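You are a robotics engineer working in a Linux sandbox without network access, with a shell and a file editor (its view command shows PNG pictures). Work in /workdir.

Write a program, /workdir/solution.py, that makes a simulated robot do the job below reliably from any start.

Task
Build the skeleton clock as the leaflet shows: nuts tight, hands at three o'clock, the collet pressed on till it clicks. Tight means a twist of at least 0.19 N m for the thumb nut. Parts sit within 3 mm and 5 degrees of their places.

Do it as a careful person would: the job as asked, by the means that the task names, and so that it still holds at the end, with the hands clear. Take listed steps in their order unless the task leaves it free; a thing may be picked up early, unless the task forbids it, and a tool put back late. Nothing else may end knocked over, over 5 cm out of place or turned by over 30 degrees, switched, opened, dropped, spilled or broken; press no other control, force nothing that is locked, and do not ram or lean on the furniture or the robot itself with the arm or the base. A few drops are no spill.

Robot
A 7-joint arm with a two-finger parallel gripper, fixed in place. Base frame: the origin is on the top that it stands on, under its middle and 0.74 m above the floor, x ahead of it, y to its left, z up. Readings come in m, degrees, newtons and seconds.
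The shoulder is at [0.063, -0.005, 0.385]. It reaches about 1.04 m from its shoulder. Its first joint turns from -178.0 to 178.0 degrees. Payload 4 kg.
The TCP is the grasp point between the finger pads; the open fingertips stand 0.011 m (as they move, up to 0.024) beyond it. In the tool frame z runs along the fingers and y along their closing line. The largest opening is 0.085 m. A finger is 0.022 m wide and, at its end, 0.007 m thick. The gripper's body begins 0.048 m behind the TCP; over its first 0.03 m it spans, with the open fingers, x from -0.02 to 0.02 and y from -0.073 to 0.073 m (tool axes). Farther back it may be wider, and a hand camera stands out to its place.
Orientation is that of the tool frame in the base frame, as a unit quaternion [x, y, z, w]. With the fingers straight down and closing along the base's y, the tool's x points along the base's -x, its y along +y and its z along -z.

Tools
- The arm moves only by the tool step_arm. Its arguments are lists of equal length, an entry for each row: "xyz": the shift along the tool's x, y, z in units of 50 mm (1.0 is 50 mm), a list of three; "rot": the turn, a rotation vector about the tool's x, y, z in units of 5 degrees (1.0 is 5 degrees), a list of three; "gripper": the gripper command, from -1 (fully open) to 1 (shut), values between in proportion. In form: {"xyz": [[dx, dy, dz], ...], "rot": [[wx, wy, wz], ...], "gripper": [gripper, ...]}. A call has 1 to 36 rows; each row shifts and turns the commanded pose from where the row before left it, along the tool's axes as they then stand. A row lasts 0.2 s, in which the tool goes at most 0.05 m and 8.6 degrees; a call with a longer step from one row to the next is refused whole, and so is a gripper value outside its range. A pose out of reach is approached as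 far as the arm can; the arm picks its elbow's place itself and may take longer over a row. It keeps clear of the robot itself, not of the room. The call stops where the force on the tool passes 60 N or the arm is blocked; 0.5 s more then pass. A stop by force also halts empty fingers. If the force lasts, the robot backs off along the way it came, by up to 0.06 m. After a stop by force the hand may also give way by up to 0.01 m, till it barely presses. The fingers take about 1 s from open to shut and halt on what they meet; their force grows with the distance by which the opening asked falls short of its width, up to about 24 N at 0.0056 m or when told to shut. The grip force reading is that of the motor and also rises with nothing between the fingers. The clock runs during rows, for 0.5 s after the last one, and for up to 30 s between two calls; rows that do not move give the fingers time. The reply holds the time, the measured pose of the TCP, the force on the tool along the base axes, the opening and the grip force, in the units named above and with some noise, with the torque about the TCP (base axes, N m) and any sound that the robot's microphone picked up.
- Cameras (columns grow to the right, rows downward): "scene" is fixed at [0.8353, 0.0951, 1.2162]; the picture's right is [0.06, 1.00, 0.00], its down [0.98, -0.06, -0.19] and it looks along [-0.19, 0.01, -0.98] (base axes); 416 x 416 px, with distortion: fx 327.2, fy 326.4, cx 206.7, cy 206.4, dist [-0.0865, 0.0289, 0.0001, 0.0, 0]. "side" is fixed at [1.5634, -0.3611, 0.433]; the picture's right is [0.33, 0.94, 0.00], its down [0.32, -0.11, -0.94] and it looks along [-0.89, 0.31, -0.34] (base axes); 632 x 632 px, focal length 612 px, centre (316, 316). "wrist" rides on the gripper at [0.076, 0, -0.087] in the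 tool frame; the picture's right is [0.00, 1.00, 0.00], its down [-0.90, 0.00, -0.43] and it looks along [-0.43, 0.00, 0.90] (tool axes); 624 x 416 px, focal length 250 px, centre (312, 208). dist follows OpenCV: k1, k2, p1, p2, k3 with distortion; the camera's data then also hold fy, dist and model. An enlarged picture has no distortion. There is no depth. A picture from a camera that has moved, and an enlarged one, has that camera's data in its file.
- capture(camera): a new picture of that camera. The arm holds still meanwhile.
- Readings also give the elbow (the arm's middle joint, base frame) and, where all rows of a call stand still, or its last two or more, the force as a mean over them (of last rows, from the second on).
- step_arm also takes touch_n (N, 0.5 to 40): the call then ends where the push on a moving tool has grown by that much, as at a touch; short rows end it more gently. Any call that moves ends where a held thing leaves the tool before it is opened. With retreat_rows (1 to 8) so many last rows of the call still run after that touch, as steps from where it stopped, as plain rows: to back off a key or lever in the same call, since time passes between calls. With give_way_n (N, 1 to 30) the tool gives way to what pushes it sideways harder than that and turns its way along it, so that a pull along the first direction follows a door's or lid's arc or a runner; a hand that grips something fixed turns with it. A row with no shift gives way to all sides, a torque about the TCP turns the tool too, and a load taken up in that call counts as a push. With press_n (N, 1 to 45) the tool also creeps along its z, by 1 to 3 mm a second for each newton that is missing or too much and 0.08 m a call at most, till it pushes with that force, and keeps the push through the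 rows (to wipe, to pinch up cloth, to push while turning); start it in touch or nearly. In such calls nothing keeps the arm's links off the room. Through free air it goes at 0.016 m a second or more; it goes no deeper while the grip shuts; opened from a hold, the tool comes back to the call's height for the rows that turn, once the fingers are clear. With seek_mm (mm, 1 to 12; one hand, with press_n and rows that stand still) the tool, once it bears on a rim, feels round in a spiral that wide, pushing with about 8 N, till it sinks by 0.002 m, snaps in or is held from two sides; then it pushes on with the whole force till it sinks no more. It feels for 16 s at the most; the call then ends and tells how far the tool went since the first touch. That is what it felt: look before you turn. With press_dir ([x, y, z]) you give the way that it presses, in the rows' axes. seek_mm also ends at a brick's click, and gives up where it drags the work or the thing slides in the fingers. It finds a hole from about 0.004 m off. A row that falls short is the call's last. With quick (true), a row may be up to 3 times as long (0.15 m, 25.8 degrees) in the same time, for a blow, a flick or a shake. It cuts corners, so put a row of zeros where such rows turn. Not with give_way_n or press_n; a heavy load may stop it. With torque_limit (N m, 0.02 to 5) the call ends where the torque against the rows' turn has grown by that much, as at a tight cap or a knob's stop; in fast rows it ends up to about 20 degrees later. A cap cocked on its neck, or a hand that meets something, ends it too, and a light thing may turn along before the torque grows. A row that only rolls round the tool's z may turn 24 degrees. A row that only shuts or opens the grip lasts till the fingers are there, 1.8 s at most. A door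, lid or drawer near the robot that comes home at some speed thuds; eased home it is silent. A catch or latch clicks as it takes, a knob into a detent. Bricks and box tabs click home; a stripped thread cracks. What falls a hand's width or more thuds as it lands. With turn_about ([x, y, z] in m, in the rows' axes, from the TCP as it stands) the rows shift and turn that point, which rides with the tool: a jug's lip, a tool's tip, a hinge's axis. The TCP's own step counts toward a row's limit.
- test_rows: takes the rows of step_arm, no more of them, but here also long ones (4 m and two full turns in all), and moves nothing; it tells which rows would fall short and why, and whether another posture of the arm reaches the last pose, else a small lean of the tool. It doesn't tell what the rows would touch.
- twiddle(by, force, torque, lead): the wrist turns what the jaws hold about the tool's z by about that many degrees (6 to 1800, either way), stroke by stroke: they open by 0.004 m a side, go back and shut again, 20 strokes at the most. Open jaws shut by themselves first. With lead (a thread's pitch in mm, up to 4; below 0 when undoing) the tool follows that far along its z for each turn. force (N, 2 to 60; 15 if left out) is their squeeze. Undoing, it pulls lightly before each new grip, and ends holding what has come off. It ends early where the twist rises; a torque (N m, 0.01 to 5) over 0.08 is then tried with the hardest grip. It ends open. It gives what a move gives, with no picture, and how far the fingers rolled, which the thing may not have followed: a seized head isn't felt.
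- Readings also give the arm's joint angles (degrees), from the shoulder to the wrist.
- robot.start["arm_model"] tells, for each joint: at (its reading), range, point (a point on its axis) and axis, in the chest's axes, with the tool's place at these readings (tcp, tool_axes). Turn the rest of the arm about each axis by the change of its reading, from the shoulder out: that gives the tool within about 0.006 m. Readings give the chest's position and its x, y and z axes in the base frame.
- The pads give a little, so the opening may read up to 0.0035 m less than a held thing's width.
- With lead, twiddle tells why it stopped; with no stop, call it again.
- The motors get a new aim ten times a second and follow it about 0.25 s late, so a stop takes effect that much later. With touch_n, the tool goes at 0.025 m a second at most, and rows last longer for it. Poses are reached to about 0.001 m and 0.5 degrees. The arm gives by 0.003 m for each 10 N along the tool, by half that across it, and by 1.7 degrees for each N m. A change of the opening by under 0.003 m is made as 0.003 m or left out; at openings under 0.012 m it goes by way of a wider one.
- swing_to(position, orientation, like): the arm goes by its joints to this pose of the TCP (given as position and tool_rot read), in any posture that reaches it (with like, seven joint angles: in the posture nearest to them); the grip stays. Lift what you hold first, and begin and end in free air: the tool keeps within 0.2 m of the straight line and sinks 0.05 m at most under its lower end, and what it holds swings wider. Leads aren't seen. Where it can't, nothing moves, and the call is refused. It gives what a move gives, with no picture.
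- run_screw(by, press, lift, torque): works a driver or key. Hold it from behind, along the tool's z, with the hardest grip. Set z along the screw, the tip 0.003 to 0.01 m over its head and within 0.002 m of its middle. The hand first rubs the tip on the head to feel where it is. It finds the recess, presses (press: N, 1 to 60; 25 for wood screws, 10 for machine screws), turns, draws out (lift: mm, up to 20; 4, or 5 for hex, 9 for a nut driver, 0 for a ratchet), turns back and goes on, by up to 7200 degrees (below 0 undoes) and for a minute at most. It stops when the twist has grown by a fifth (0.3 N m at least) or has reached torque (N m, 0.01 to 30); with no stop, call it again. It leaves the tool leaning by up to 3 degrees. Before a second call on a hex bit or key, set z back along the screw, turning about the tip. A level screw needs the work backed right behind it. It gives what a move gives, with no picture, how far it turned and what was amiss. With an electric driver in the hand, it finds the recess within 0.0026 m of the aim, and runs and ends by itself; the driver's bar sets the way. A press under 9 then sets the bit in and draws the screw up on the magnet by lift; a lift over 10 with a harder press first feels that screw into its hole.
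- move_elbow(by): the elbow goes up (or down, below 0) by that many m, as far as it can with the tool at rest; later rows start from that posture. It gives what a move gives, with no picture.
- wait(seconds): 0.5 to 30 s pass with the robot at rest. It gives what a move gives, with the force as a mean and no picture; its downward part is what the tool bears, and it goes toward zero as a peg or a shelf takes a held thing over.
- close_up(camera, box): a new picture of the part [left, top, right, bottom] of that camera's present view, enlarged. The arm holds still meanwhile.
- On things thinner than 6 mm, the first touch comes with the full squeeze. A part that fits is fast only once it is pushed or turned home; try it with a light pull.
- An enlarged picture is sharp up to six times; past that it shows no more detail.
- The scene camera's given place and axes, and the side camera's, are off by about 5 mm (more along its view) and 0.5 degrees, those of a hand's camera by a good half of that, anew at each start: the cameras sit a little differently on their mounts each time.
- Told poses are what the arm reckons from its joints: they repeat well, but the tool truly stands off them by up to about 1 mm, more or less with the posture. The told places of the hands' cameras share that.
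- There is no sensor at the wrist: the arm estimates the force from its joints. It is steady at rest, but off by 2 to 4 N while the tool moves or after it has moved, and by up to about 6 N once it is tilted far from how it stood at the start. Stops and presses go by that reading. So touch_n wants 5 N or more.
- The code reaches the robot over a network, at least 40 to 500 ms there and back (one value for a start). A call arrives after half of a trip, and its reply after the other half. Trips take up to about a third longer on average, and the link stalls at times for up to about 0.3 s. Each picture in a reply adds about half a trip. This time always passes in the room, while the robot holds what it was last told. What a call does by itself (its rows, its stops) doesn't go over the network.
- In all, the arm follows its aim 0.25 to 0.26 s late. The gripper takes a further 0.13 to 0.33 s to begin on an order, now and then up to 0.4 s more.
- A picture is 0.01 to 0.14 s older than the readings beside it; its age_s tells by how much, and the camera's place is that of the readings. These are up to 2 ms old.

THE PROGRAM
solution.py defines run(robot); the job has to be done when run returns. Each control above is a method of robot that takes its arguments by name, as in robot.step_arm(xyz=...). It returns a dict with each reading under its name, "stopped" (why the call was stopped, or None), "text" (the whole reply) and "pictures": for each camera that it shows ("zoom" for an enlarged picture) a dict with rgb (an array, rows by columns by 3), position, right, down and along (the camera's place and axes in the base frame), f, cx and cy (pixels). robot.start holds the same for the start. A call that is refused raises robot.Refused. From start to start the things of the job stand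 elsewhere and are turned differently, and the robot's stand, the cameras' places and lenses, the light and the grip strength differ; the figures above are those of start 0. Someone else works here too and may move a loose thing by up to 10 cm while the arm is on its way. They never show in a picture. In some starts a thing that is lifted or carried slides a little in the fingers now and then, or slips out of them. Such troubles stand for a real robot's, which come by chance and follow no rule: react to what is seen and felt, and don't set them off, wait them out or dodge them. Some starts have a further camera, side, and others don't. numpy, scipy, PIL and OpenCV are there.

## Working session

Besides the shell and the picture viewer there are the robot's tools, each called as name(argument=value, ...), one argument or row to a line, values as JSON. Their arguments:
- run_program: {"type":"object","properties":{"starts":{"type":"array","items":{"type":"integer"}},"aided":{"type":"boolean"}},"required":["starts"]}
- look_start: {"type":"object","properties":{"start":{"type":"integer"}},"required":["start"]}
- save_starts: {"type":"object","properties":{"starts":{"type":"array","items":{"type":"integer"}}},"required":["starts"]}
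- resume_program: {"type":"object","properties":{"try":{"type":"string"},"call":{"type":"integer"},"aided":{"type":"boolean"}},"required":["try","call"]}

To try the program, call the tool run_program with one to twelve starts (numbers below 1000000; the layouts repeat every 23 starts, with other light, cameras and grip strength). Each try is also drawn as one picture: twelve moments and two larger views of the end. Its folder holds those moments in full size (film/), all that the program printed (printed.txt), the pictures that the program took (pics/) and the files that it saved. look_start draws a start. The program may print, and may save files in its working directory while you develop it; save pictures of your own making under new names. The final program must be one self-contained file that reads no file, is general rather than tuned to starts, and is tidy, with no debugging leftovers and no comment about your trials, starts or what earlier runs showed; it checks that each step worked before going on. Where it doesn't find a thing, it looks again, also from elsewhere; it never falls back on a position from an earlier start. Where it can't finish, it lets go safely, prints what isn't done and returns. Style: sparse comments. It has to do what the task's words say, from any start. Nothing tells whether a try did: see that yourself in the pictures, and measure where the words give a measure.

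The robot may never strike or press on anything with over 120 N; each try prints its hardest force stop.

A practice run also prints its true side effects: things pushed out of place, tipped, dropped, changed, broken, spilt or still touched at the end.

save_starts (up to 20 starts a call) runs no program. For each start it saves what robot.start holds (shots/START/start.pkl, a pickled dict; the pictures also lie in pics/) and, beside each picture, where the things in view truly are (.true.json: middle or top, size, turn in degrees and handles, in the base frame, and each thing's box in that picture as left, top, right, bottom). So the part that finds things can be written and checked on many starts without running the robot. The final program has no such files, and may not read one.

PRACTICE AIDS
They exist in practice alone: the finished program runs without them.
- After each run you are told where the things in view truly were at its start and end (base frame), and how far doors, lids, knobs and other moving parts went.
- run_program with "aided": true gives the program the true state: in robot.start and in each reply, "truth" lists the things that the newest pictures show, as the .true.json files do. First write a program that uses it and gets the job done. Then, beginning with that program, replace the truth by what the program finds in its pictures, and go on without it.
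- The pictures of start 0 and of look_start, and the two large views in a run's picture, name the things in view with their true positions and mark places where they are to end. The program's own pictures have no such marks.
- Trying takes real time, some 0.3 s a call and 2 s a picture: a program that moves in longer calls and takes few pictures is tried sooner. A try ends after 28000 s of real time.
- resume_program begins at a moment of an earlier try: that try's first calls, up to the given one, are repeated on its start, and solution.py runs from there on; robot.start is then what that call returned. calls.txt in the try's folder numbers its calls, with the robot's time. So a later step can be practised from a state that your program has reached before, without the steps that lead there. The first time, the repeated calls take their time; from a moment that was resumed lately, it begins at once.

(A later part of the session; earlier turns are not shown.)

```bash
cd /workdir; cat src/f_job.py src/z_run.py; cat dev/tail.py; cat dev/build.sh; cat dev/ev.sh; cat dev/lib.py; cat dev/see.py
```

```text
# ---------------------------------------------------------------- the job

MISREADINGS = (ValueError, IndexError, cv2.error)
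LANDING = {'nut': 6.0, 'collet': 1.5}


class Job(Bench):
    ATTEMPTS = 14

    def offset(self, thing, step):
        return inv(self.slate.T @ step.seat) @ thing.T

    def on_pin(self, thing, step):
        offset = self.offset(thing, step)
        return flat(offset[:, 3]) < 2.2 and lean(offset) < 5 and -4 < offset[2, 3] < 8

    def seated(self, thing, step):
        offset = self.offset(thing, step)
        turned = thing.shape.period == 360 and abs(yaw(offset)) > 3.5
        return self.on_pin(thing, step) and abs(offset[2, 3]) < 2.8 and not turned

    # -- picking up

    def choose_grasp(self, thing, step):
        """A grasp that takes the thing to its seat, or else to a place where it can be taken better."""
        poses = [thing.T]
        if thing.name == 'pillar' and lean(thing.T) > 45:
            poses.append(thing.T @ at(z=48) @ rx(180))
        aside = partial(rests, self.free_spots(thing))
        ways = [(partial(seats, self.slate.T @ step.seat), MOST_TILT.get(thing.name, 36), 0), (partial(aside, 0), 66, 25)]
        ways += [(partial(aside, slant), 66, 50) for slant in (70, 90, 105) if lean(thing.T) > max(100, slant + 20)]
        ways += [(partial(aside, None), 66, 100)]
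        for snug in (False, True):
            grasp = plan(thing, poses, ways, self.room(thing, snug), self.arm.T)
            if grasp:
                return grasp
        self.bumps.clear()
        raise Setback(f'no way to take the {thing.name}')

    def examine(self, thing, step, pictures):
        """Takes a last look from where the fingers set out; gives the grasp."""
        grasp = self.choose_grasp(thing, step)
        above = grasp.tool @ grasp.retreat(25)
        if all(parallax(thing.middle, picture.T, above @ MOUNT) < 18 for picture in pictures):
            pictures.append(self.view(thing.middle, thing.shape.radius + 30, unlike=above @ MOUNT))
        self.arm.opening = min(grasp.opening + 13, OPEN)
        self.travel(above)
        pictures.append(self.look(thing.middle, thing.shape.radius + 18))
        T = triangulate(pictures, thing.shape, thing.T)
        if min(rate([picture], thing.shape, T) for picture in pictures) < 0.8 * plain(thing.name):
            raise Setback(f'the views of the {thing.name} disagree')
        thing.T, thing.doubt = T, 0.3
        return self.choose_grasp(thing, step)

    def take(self, grasp):
        arm, thing = self.arm, grasp.thing
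        near = grasp.tool @ grasp.retreat(6)
        if arm.miss(near)[1] > 20:
            self.travel(grasp.tool @ grasp.retreat(25))
        arm.opening = grasp.opening
        arm.move(near, step=20, rest=2)
        arm.settle(near, 0.6)
        if arm.move(grasp.tool, step=5, rest=1, touch_n=9) and arm.miss(grasp.tool)[0] > 2:
            self.bumps.append(carry(arm.T, [(0, y * (arm.width / 2 + 3), fingertip(arm.width)) for y in (-1, 1)]))
            arm.move(near, step=15)
            raise Setback(f'the fingers met something beside the {thing.name}')
        arm.settle(grasp.tool, 0.7)
        arm.grip(0)
        if not grasp.hold.width - 5 < arm.width < grasp.hold.width + 2.5:
            arm.grip(max(grasp.opening, min(arm.width + PLAY, OPEN)))
            arm.move(near, step=15)
            raise Setback(f'the fingers missed the {thing.name}')
        grasp.held = squared(inv(arm.T) @ thing.T, grasp.hold)
        self.grasp = grasp

    def lift(self):
        thing = self.grasp.thing
        if lean(thing.T) < 7 and thing.name != 'plate' and self.support(thing.middle) == TRAY_TOP and not thing.moved:
            self.things.append(Thing('peg', levelled(thing.T), 0.5))
        thing.moved = True
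        self.arm.shift(z=22, step=8)
        self.check_grip()

    def look_at_held(self):
        shape = self.grasp.thing.shape
        return self.look(carry(self.arm.T @ self.grasp.held, shape.middle), shape.radius + 20)

    def gauge(self, picture):
        """Measures how the held thing sits between the fingers; tells whether that is plain."""
        grasp, arm, shape = self.grasp, self.arm, self.grasp.thing.shape
        point, down = carry(grasp.held, grasp.hold.point), -arm.T[2, :3] * (1, 0, 1)

        def slid(slide, pivot, roll):
            return arm.T @ at(*point + slide * down) @ ry(pivot) @ rx(roll) @ at(*-point) @ grasp.held

        ways = [(slide, pivot, 0) for slide in range(-4, 15, 2) for pivot in range(-20, 21, 4)]
        if grasp.hold.normal is not None:
            ways += [(0, pivot, roll) for pivot in range(-12, 13, 4) for roll in range(-40, 41, 4)]
        coarse = picture.scaled(arm.T[:3, 3], 1.0)
        ways.sort(key=lambda way: -likeness(coarse, shape, slid(*way), 0).max())
        T = fit([picture], shape, slid(0, 0, 0), freedom((0.5, 0.5, 1.0), (0.7, 3, 1), arm.T), 0.8)
        steady = norm(carry(T, shape.middle) - carry(slid(0, 0, 0), shape.middle)) < 1.5
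        options = [(rate([picture], shape, T) * (1.2 if steady else 1.04), T)]
        for way in ways[:3]:
            free = freedom((1, 0.5, 2), (4 if way[2] else 0.7, 5, 1), arm.T)
            T = fit([picture], shape, slid(*way), free, 1.2)
            options.append((rate([picture], shape, T), T))
        score, T = max(options, key=itemgetter(0))
        grasp.thing.T, grasp.held = T, inv(arm.T) @ T
        return score > 0.7 * plain(grasp.thing.name)

    # -- putting down

    def release(self):
        grasp, arm = self.grasp, self.arm
        self.check_grip()
        grasp.thing.T, grasp.thing.doubt, self.grasp = arm.T @ grasp.held, 1.5, None
        if arm.opening < grasp.opening:
            arm.grip(grasp.opening)
        arm.move(arm.aim @ grasp.retreat(25), step=12, rest=2)

    def set_down(self):
        """Stands the held thing on a free spot, or else back where it came from."""
        grasp, arm, thing = self.grasp, self.arm, self.grasp.thing
        if grasp.goal is None:
            spots = self.free_spots(thing)
            for goals in [rests(spots, slant, grasp) for slant in (0, 70, 90, None)]:
                if grasp.goal is None:
                    grasp.goal = best_goal(grasp, goals, self.room(thing), 66)[1]
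        goal, grasp.goal = grasp.origin if grasp.goal is None else grasp.goal, None
        self.travel(at(z=35) @ goal @ inv(grasp.held))
        self.gauge(self.look_at_held())
        tool = goal @ inv(grasp.held)
        if self.room(thing).clear(tool, grasp.boxes, 0.05) and reachable(tool):
            arm.settle(at(z=25) @ tool, 0.7)
        bears = arm.lower(55)
        self.check_grip()
        thing.T = arm.T @ grasp.held
        if not bears or thing.T[2, 3] > goal[2, 3] + 10 and grasp.tries < 4:
            grasp.tries += 1
            self.spots = self.spots[flat(self.spots - np.r_[thing.middle, 0]) > 40]
            raise Setback(f'no rest for the {thing.name} here')
        self.release()

    def align(self, step):
        """Brings the held thing just over its pins; tells whether it can go down there."""
        grasp, arm, thing = self.grasp, self.arm, self.grasp.thing
        spin = rz(yaw(inv(self.slate.T @ step.seat) @ grasp.goal))

        def hover(height):
            return self.slate.T @ at(z=height - step.seat[2, 3]) @ step.seat @ spin @ inv(grasp.held)

        def fits():
            T = hover(step.seat[2, 3])
            upright = 180 - lean(T) < MOST_TILT.get(thing.name, 36) + 4
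            return upright and reachable(T) and self.room(thing).clear(T, hand_boxes(arm.width, grasp.opening), 0.05)

        self.travel(hover(130))
        high = self.look()
        if not grasp.doubted and not self.clock_stays(high, self.landmark.T):
            grasp.doubted, self.slate.doubt = True, 1.0
            raise Setback('the slate seems to have moved')
        if not (self.gauge(high) and fits()):
            return False
        arm.move(hover(130), hover(step.top + 6), step=15, rest=3)
        self.check_grip()
        if not (self.gauge(self.look_at_held()) and fits()):
            return False
        arm.settle(hover(step.top + 3))
        return True

    def insert(self, step):
        """Lowers the held thing down its pins as far as it goes by itself."""
        grasp, arm, thing = self.grasp, self.arm, self.grasp.thing
        rest = LANDING.get(thing.name, 0)

        def left():
            self.check_grip()
            return (inv(self.slate.T @ step.seat) @ arm.T @ grasp.held)[:3, 3] - rest * UP

        for _ in range(3):
            if flat(left()) > 6:
                break
            arm.lower(left()[2] + 1.5)
            if left()[2] < 2:
                return
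            arm.seek()
        grasp.tries, self.slate.doubt = grasp.tries + 1, 1.0
        arm.shift(z=max(step.top + 8 - step.seat[2, 3] - rest - left()[2], 0), step=10)
        raise Setback(f'the {thing.name} did not go down')

    def tighten(self):
        """Runs the nut down its thread till the twist rises, then turns it tight; tells whether it did."""
        arm, tight = self.arm, False
        for _ in range(5):
            arm.straighten()
            tight = arm.twiddle(1800, 0.25)
            if tight or arm.reply['stopped']:
                break
        return tight and arm.twiddle(45, 0.32) or tight

    def press(self, thing):
        """Presses the collet on with the shut fingertips; tells whether it clicked."""
        arm = self.arm
        top = carry(thing.T, (0, 0, COLLET_TOP))
        arm.opening = 0
        above = tool_at(top + (fingertip(0) + 6) * UP, azimuth(top) + polar(arm.T)[3], 0)
        self.travel(above)
        arm.settle(above)
        arm.lower(14, step=2)
        clicked = any(arm.press(force) for force in (16, 26, 36))
        arm.opening = 40
        arm.shift(z=30, step=12, rest=2)
        return clicked

    def confirm(self, thing, step):
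        """Looks whether the thing sits at its place."""
        thing.doubt = 1.5
        picture = self.look(thing.middle, thing.shape.radius + 20)
        seat = self.slate.T @ step.seat @ rz(yaw(self.offset(thing, step)))
        options = []
        for T, trust in ((thing.T, 1.08), (seat, 1.04), (at(z=3.5) @ seat, 1), (at(z=7) @ seat, 1)):
            T = fit([picture], thing.shape, T, freedom((0.4, 0.4, 0.15), (0.5, 0.5, 5)), 0.8)
            options.append((trust * rate([picture], thing.shape, T), T))
        score, thing.T = max(options, key=itemgetter(0))
        return score > 0.9 * plain(thing.name) and self.seated(thing, step)

    def fasten(self, thing, step):
        """Finishes a part that is on its pin, lets go, and tells whether the step is done."""
        fast = self.tighten() if thing.name == 'nut' else True
        if self.grasp:
            self.release()
        if thing.name == 'collet':
            fast = self.press(thing) or thing.trouble > 1
        if self.confirm(thing, step) and fast:
            thing.fitted, thing.doubt = True, 0.3
        else:
            self.slate.doubt = 1.0
        return thing.fitted

    # -- the steps

    def advance(self, step):
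        """Makes one go at a step; tells whether it is done."""
        if self.slate is None or self.spots is None:
            self.survey()
        if self.slate.doubt:
            self.calibrate()
        if self.grasp is None:
            if self.missing and self.surveys < 2:
                self.survey()
            thing, pictures = self.find(step.name, carry(self.slate.T, step.seat[:3, 3]))
            if self.seated(thing, step) and thing.name not in LANDING:
                thing.fitted, thing.doubt = True, 0.3
                return True
            if thing.name == 'collet' and self.on_pin(thing, step):
                return self.fasten(thing, step)
            self.take(self.examine(thing, step, pictures))
            if thing.name == 'nut' and self.on_pin(thing, step):
                return self.fasten(thing, step)
            self.lift()
        grasp = self.grasp
        if not grasp.aside and (grasp.tries > 1 or not self.align(step)):
            grasp.aside, grasp.goal = True, None
        if grasp.aside:
            self.set_down()
            grasp.thing.trouble = 0
            return False
        self.insert(step)
        return self.fasten(grasp.thing, step)

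    def carry_out(self, step):
        self.bumps.clear()
        for _ in range(self.ATTEMPTS):
            try:
                if self.advance(step):
                    return True
            except (Setback, self.arm.robot.Refused, *MISREADINGS):
                pass
            except Missing:
                break
        return False

    def stand_back(self):
        for _ in range(5):
            with suppress(Setback, self.arm.robot.Refused):
                if self.grasp:
                    self.grasp.goal = None
                    self.set_down()
                self.travel(from_polar(azimuth(self.arm.T[:, 3]), 330, 380))
                return


def run(robot):
    job = Job(robot)
    left = list(dropwhile(job.carry_out, STEPS))
    job.stand_back()
    if left:
        print('Not done:', ', '.join(step.name for step in left))


# ---- development hooks
import pickle as _pk, time as _tm, os as _os, json as _js, traceback as _tb
np.set_printoptions(precision=1, suppress=True, linewidth=200)
_OPT=_js.load(open('/workdir/dev/opt.json')); _LOG=[]; _N=[0]; _T=[0.0]; _F=open('trace.txt','w',buffering=1)
def _say(*a): print(f'[{_N[0]} {_T[0]:.0f}s]',*a,file=_F)
class _Proxy:
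    def __init__(s,r): s._r=r; s.start=r.start; s.Refused=r.Refused
    def __getattr__(s,k):
        f=getattr(s._r,k)
        def g(**kw):
            _N[0]+=1
            try: o=f(**kw)
            except Exception as e: _say('REFUSED',k,e); raise
            _T[0]=o.get('time_s',_T[0]); ex={a:b for a,b in kw.items() if a not in('xyz','rot','gripper','box')}
            if k!='close_up':
                skip=('time_s','position','tool_rot','ft_force','moment','grip_width','grip_force','joint angles','elbow','chest position','chest axes','text','pictures','stopped','truth','mean force',"joints allow a turn about the tool's z of")
                _say('   ',k,len(kw.get('xyz',())),ex or '',*((np.array(o['position'])*1000,'F',np.array(o['ft_force']),'w %.1f'%(o['grip_width']*1000),np.round(o['joint angles']).astype(int)) if 'position' in o else ()),o.get('stopped') or '',{a:b for a,b in o.items() if a not in skip} or '')
            if o.get('heard'): _say('SOUND',o['heard'])
            return o
        return g
_taken=Picture.taken.__func__
def _tk(cls,shot): p=_taken(cls,shot); p.n=_N[0]; return p
Picture.taken=classmethod(_tk)
_fit=fit
def fit(pictures,shape,T,free,*a,**k):
    R=_fit(pictures,shape,T,free,*a,**k); import sys as _s; who=_s._getframe(1).f_code.co_name
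    if who!='likeliest':
        name=[n for n,s in SHAPES.items() if s is shape][0]; sc=[rate([p],shape,R) for p in pictures]
        _say('fit',who,name,'#%d'%len(_LOG),R[:3,3],'yaw %.1f lean %.1f'%(yaw(R),lean(R)),'moved',R[:3,3]-T[:3,3],'%.1f'%norm(rotvec(inv(T)@R)),'score',' '.join('%.2f'%x for x in sc))
        _LOG.append(dict(who=who,name=name,T0=T,T=R,pics=[(getattr(p,'n',-1),p.T,p.f,p.centre,[([n for n,s in SHAPES.items() if s is b][:1] or round(b.blocks[0][1][0]*-2),W) for b,W in p.blockers]) for p in pictures]))
    return R
def _wrap(name,after=None,before=None):
    f=getattr(Job,name)
    def g(self,*a,**k):
        if before: before(self,*a)
        t0=_tm.process_time(); r=f(self,*a,**k)
        if after: after(self,r,_tm.process_time()-t0,*a)
        return r
    setattr(Job,name,g)
def _dump(self):
    r=self.arm.robot; self.arm.robot=None; rep=self.arm.reply; self.arm.reply={k:v for k,v in rep.items() if k!='pictures'}
    st=dict(self.__dict__); st['arm']=dict(self.arm.__dict__); d=lambda L:[{k:v for k,v in t.__dict__.items() if k!='shape'} for t in L]
    st['things']=d(self.things); st['mirages']=d(self.mirages); st['slate']=self.things.index(self.slate); st['grasp']=None
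    _pk.dump(st,open(f'state_{_N[0]}.pkl','wb')); self.arm.robot=r; self.arm.reply=rep; _pk.dump(_LOG,open('fits.pkl','wb'))
def _save(self,step):
    if self.slate and not self.grasp: _dump(self)
_wrap('advance',before=_save)
_adv=Job.advance
def _advance(s,step):
    try: return _adv(s,step)
    except MISREADINGS: _say('Error',_tb.format_exc()); raise
Job.advance=_advance
_wrap('clock_stays',lambda s,r,t,p,T:_say('clock_stays',r,*['%.2f'%search(p,s.landmark.shape,[T],k,0.4)[0][0] for k in (2,40)]))
_disc=discover
def discover(picture,names,cells,surplus,fallen=False):
    t=_tm.process_time(); r=_disc(picture,names,cells,surplus,fallen)
    if names: _say('discover %.0fs'%(_tm.process_time()-t),'fallen' if fallen else '',' '.join(f'{n}:{sc:.2f}'+('/%d'%lean(T) if lean(T)>5 else '')+('@%d,%d'%tuple(T[:2,3]) if fallen else '') for sc,n,T in r),'MISSING %s'%list((Counter(names)-Counter(n for _,n,_ in r)).elements()) if len(r)<len(names) else '')
    return r
_wrap('calibrate',lambda s,r,t:_say('seating',s.arm.seating[:3,3],rotvec(s.arm.seating)*10,'drift',s.drift[:2,3]))
_wrap('identify',lambda s,r,t,th:_say('identified %.0fs'%t,th.name,th.T[:3,3],'lean %.0f'%lean(th.T),'%.2f'%rate(r,th.shape,th.T),len(r)))
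_wrap('choose_grasp',lambda s,r,t,*a:_say('grasp %.1fs cost %.1f'%(t,r.cost),polar(r.tool),'->',polar(r.goal@inv(r.held)),'hold at',carry(r.held,r.hold.point)-(0,0,fingertip(r.hold.width)),'ASIDE' if r.aside else ''))
_g=Job.gauge
def _gauge(s,p):
    h=s.grasp.held; r=_g(s,p); g=s.grasp; d=carry(g.held,g.hold.point)-carry(h,g.hold.point); w=rotvec(g.held@inv(h))
    _say('gauged',g.thing.name,d,w,'%.2f'%rate([p],g.thing.shape,g.thing.T),'SLID' if norm(d)>1.5 or norm(w)>3 else '','' if r else 'UNSURE'); return r
Job.gauge=_gauge
_wrap('release',before=lambda s,*a:_say('release at',(inv(s.slate.T)@s.arm.T@s.grasp.held)[:3,3]))
_wrap('confirm',lambda s,r,t,th,st:_say('confirm',th.name,'OK' if r else 'NOT',s.offset(th,st)[:3,3],'yaw %.1f lean %.1f'%(yaw(s.offset(th,st)),lean(s.offset(th,st)))))
_lk=Arm.look
def _look(s,*a):
    p=_lk(s,*a); _keep(p); _say('    look p%d f %.0f'%(p.n,p.f)); return p
Arm.look=_look
def _keep(p): p.n=_N[0]; _pk.dump((p.rgb,p.f,p.centre,p.T),open(f'v{p.n}.pkl','wb'))
_ov=Arm.overview
def _overview(s,*a):
    p=_ov(s,*a); _keep(p); _say('overview p%d'%p.n); return p
Arm.overview=_overview
_si=Setback.__init__
def _sb(self,*a): _say('SETBACK',*a); Exception.__init__(self,*a)
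Setback.__init__=_sb
def _load(robot,path):
    st=_pk.load(open(path,'rb')); job=Job(robot); a=st.pop('arm'); a['robot']=robot; job.arm.__dict__.update(a); job.arm.note(robot.start)
    def mk(d): t=Thing(d['name'],d['T']); t.__dict__.update(d); return t
    job.__dict__.update(st); job.things=[mk(d) for d in st['things']]; job.mirages=[mk(d) for d in st['mirages']]; job.slate=job.things[st['slate']]; _N[0]=int(path.split('_')[-1][:-4]); return job
_run=run
def run(robot):
    robot=_Proxy(robot); STEPS[:]=[s for s in STEPS if s.name not in _OPT.get('skip',()) and s.name in _OPT.get('only',KIT)]
    try:
        if _OPT.get('script'): exec(open(_OPT["script"]).read(),{**globals(),"robot":robot})
        elif _OPT.get('state'):
            job=_load(robot,_OPT['state'])
            job.ATTEMPTS=_OPT.get('attempts',14); _say('LEFT',[s.name for s in dropwhile(job.carry_out,STEPS[sum(t.fitted for t in job.things):_OPT.get('until')])]); job.stand_back()
        else: Job.ATTEMPTS=_OPT.get('attempts',14); STEPS[:]=STEPS[:_OPT.get('until')]; _run(robot)
    except BaseException: _say(_tb.format_exc()); print(_tb.format_exc()[-300:])
    _pk.dump(_LOG,open('fits.pkl','wb')); import resource as _rs; _say('END cpu %.0f mem %.0f'%(_tm.process_time(),_rs.getrusage(0).ru_maxrss/1024))
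#!/bin/sh
# build.sh '{"state":...}'  -> development build;  build.sh final -> plain build
cd /workdir; cat src/[a-z]_*.py > solution.py
if [ "$1" != final ]; then cat dev/tail.py >> solution.py; echo "${1:-{\}}" > dev/opt.json; fi
python3 -c "import ast;ast.parse(open('solution.py').read())"; wc -l solution.py
#!/bin/sh
# ev.sh RUN : events only
cd /workdir; dev/tr.sh $1 'STEP|SETBACK|SLID|UNSURE|ASIDE|\] confirm|SOUND|REFUSED|MISSING|LEFT|Error|seek_mm|swing_to|END' 400 | sed -E -e 's/ cpu [0-9]+$//' -e 's/^\[([0-9]+) [0-9]+s\]/\1/' -e 's/confirm [a-z ]+ OK.*/ok/' -e 's/ STEP//' -e "s/step_arm.*seek_mm.*\] w [0-9.]+ \[[^]]*\].*/SEEK/" -e 's/grasp .*ASIDE/ASIDE/' -e 's/discover.*MISSING/MISSING/' -e 's/SETBACK (the )?/!/' | cut -c1-${2:-80} | tr '\n' ';' | sed -E -e 's/;[0-9]+ ok;/ ok;/g' -e 's/([0-9]+ ASIDE;)[0-9]+ ASIDE;/\1/g' -e 's/[0-9]+ ([a-z]{3})[a-z ]* ok;/\1 /g'; echo
import glob as _g, pickle, sys, time, json
for _f in sorted(_g.glob('/workdir/src/[a-y]_*.py')): exec(compile(open(_f).read(),_f,'exec'))
sys.path[:0]=['/workdir/dev','/workdir/tmp']
from mont import mont
from truth import truth
np.set_printoptions(precision=2, suppress=True, linewidth=170)
KIND={'slate clock back':'slate','clock pillar':'pillar','spring barrel':'barrel','large copper gear':'copper gear','small brass gear':'brass gear','steel escape gear':'escape gear','pallet anchor':'anchor','pierced clock plate':'plate','clock bell':'bell','thumb nut':'nut','chapter ring':'ring','hour hand':'hour hand','minute hand':'minute hand'}
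OFF={'slate':(0,38),'plate':(0,5),'anchor':(0,-8),'hour hand':(0,15.5),'minute hand':(0,26.5)}
def true_poses(s):
    out=[]
    for t in truth(s):
        k=KIND.get(t['name'],t['name']); o=OFF.get(k,(0,0))
        out.append((k,at(t['centre'][0]*1000,t['centre'][1]*1000,t['foot_top_z'][0]*1000)@rz(t['yaw'])@at(-o[0],-o[1]),t['tilt']))
    return out
def draw(pic,items,zoom=1,around=None,half=None,gamma=0.7):
    rgb=pic.rgb; c=np.zeros(2)
    if around is not None:
        h=int(half*pic.f/pic.depth(around)); c=np.round(pic.project(around)).astype(int)-h; rgb=window(rgb,c,(2*h,2*h)); zoom=zoom/(2*h)
    im=cv2.resize(rgb,None,fx=zoom,fy=zoom,interpolation=cv2.INTER_CUBIC); im=(255*(im/255.)**gamma).astype(np.uint8)
    for sh,T in items:
        X,uv,n=pic.outline(sh,T)
        for p,q in zip((uv-c+.5)*zoom-.5,n):
            t=np.array([q[1],-q[0]])*1.0; cv2.line(im,tuple(((p-t)*16).astype(int)),tuple(((p+t)*16).astype(int)),(255,0,255),1,cv2.LINE_AA,4)
    return im
def oldlog(run):
    L=pickle.load(open(f'/workdir/runs/{run}/log.pkl','rb')); return L,[Picture.taken(l['pic']) for l in L]
def picfile(run,n):
    f=_g.glob(f'/workdir/runs/{run}*/pics/{n:03d}_zoom.png')[0]; return f
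def shot(run,n):
    f=picfile(run,n); j=json.load(open(f[:-3]+'json')); j['rgb']=np.ascontiguousarray(cv2.imread(f)[:,:,::-1]); return Picture.taken(j)
def mosaics(run):
    ns=sorted(int(f.split('/')[-1].split('_')[0]) for f in _g.glob(f'/workdir/runs/{run}*/pics/*_zoom.json'))
    ns=[n for n in ns if cv2.imread(picfile(run,n)).shape[1]==416] if len(ns)<40 else [n for n in ns[:12] if cv2.imread(picfile(run,n)).shape[1]==416]
    return stitched([shot(run,n) for n in ns[:9]])
def fits(run): return pickle.load(open(_g.glob(f'/workdir/runs/{run}*/fits.pkl')[0],'rb'))
def fitpics(run,e,src=None):
    out=[]
    for n,T,f,c,bl in e['pics']:
        try: p=shot(run,n)
        except IndexError: p=shot(src,n)
        p.T=T; p.blockers=[(SHAPES[b[0]] if isinstance(b,list) else finger_shape(abs(b)),W) for b,W in bl]; out.append(p)
    return out

def pic(run,n):
    return Picture(*pickle.load(open(_g.glob(f'/workdir/runs/{run}*/v{n}.pkl')[0],'rb')))
def fitpics(run,e):
    out=[]
    for n,T,f,c,bl in e['pics']:
        p=pic(run,n); p.T=T; p.blockers=[(SHAPES[b[0]] if isinstance(b,list) else finger_shape(abs(b)),W) for b,W in bl]; out.append(p)
    return out
def rect(p,T,half,k=12):
    g=(np.indices((2*half*k,)*2).transpose(2,1,0)+.5)/k-half; g[...,1]*=-1
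    uv=p.project(carry(T,np.dstack([g,0*g[...,0]]).reshape(-1,3))).reshape(*g.shape)
    return cv2.remap(p.rgb,np.float32(uv),None,cv2.INTER_CUBIC)
from types import SimpleNamespace as NS
def loadjob(run,n):
    st=pickle.load(open(_g.glob(f'/workdir/runs/{run}*/state_{n}.pkl')[0],'rb')); job=Job.__new__(Job); a=st.pop('arm'); job.__dict__.update(st); job.arm=Arm.__new__(Arm); job.arm.__dict__.update(a)
    def mk(d): t=Thing(d['name'],d['T']); t.__dict__.update(d); return t
    job.things=[mk(d) for d in st['things']]; job.mirages=[mk(d) for d in st['mirages']]; job.slate=job.things[st['slate']]; return job
# see.py RUN fitindex[:pic][w] ...   overlays of logged fits (w = whole picture);  pN = plain picture N
exec(open('/workdir/dev/lib.py').read())
run=sys.argv[1]; ims=[]; labs=[]; L=None
for a in sys.argv[2:]:
    if a[0]=='p': ims.append(draw(pic(run,int(a[1:])),[],0.8)); labs.append(a); continue
    L=L or fits(run); whole=a.endswith('w'); a=a.rstrip('w'); i,_,k=a.partition(':'); e=L[int(i)]; sh=SHAPES[e['name']]; ps=fitpics(run,e)
    for p in ([ps[int(k)]] if k else ps):
        ims.append(draw(p,[(sh,e['T'])],0.8) if whole else draw(p,[(sh,e['T'])],333,carry(e['T'],sh.middle),sh.radius*1.25+3)); labs.append(f"{i} {e['who']} {e['name']}")
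mont(ims,min(len(ims),1500//max(i.shape[1] for i in ims)),'/workdir/tmp/m.png',1,labs)
```

```bash
cd /workdir; for s in 28 30 37; do echo "== $s"; dev/ev.sh 028_start$s 70; done; cat dev/f.sh dev/tr.sh; df -h /workdir | tail -1; nproc; free -g
```

```text
== 28
pil pil pil pil bar cop bra 169 escape gear;173 !views of the escape gear disagree;173 escape gear;175 !escape gear is not where it was;177 MISSING ['escape gear'];189 !escape gear is not where it was;193 !escape gear is not where it was;195 !escape gear is not where it was;197 !escape gear is not where it was;201 !escape gear is not where it was;205 !escape gear is not where it was;209 !escape gear is not where it was;225 MISSING ['escape gear'];229 !escape gear is not where it was;231 !escape gear is not where it was;235 !escape gear is not where it was;239 !escape gear is not where it was;243 !escape gear is not where it was;246 !escape gear is not where it was;258 MISSING ['escape gear'];264 !escape gear is not where it was;266 !escape gear is not where it was;268 !escape gear is not where it was;270 !escape gear is not where it was;274 !escape gear is not where it was;278 !escape gear is not where it was;285 !that is the bell;287 MISSING ['escape gear'];289 MISSING ['escape gear'];291 MISSING ['escape gear'];293 MISSING ['escape gear'];295 MISSING ['escape gear'];301 !escape gear is not where it was;303 MISSING ['escape gear'];305 MISSING ['escape gear'];311 !escape gear is not where it was;313 MISSING ['escape gear'];319 !escape gear is not where it was;323 MISSING ['escape gear'];334 !escape gear is not where it was;336 MISSING ['escape gear'];338 END cpu 709 mem 385;
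== 30
pil pil pil pil bar cop bra 155 escape gear;157 ASIDE;esc anc pla bel nut nut nut nut rin 388 hour hand;390 !no way to take the hour hand;390 hour hand;392 !no way to take the hour hand;392 hour hand;394 !no way to take the hour hand;394 hour hand;396 !no way to take the hour hand;396 hour hand;398 !no way to take the hour hand;398 hour hand;400 !no way to take the hour hand;400 hour hand;402 !no way to take the hour hand;402 hour hand;404 !no way to take the hour hand;404 hour hand;406 !no way to take the hour hand;406 hour hand;408 !no way to take the hour hand;409 END cpu 251 mem 395;
== 37
pil pil pil pil bar cop bra esc 180 anchor;186 !views of the anchor disagree;186 anchor;188 !anchor is not where it was;190 MISSING ['anchor'];200 MISSING ['anchor'];204 ASIDE;223 anchor;227 ASIDE;240 anchor;246 !arm did not get there;251 MISSING ['anchor'];261 MISSING ['anchor'];261 MISSING ['anchor'];268 !that is the hour hand;270 !that is the hour hand;274 !anchor is not where it was;278 !anchor is not where it was;282 !that is the minute hand;285 !that is the hour hand;294 !anchor is not where it was;302 swing_to 0 {'position': [0.4071053092307313, 0.41366399928424813, ;303 !arm did not get there;316 MISSING ['anchor'];316 MISSING ['anchor'];320 !anchor is not where it was;324 !anchor is not where it was;329 !anchor is not where it was;333 !anchor is not where it was;337 !that is the minute hand;341 !anchor is not where it was;351 MISSING ['anchor'];358 !arm did not get there;366 !that is the minute hand;370 !anchor is not where it was;374 !anchor is not where it was;378 !that is the minute hand;382 !that is the minute hand;386 !anchor is not where it was;393 !anchor is not where it was;395 MISSING ['anchor'];397 MISSING ['anchor'];399 MISSING ['anchor'];401 MISSING ['anchor'];403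 MISSING ['anchor'];405 MISSING ['anchor'];407 MISSING ['anchor'];409 MISSING ['anchor'];411 MISSING ['anchor'];413 MISSING ['anchor'];415 MISSING ['anchor'];417 MISSING ['anchor'];420 MISSING ['anchor'];422 MISSING ['anchor'];425 MISSING ['anchor'];427 END cpu 765 mem 380;
#!/bin/sh
# f.sh RUN from to [exclude]
cd /workdir; dev/tr.sh $1 . 280 | awk -F'[][ ]' "\$2>=$2 && \$2<=$3" | grep -vE "${4:- fit |look p|clock_stays}" | sed -E -e 's/^\[([0-9]+) [0-9]+s\]/\1/' -e 's/step_arm //' -e 's/stopped in row/@/' -e "s/\{'out of reach, approached as far as the arm can':/OOR/" -e "s/\{'touch_n': [0-9]+\}/T/" | cut -c1-${5:-160}
#!/bin/sh
# tr.sh RUN [pattern]  condensed trace
cat /workdir/runs/$1*/trace.txt | sed -e 's/the force on the tool changed by as much as was asked.*/TOUCH/' -e 's/np.float64//g; s/array//g; s/  */ /g' | grep -E "${2:-.}" | cut -c1-${3:-190}
/dev/vda        252G  5.4G   76G   7% /
2
               total        used        free      shared  buff/cache   available
Mem:               3           0           3           0           0           3
Swap:              0           0           0
```

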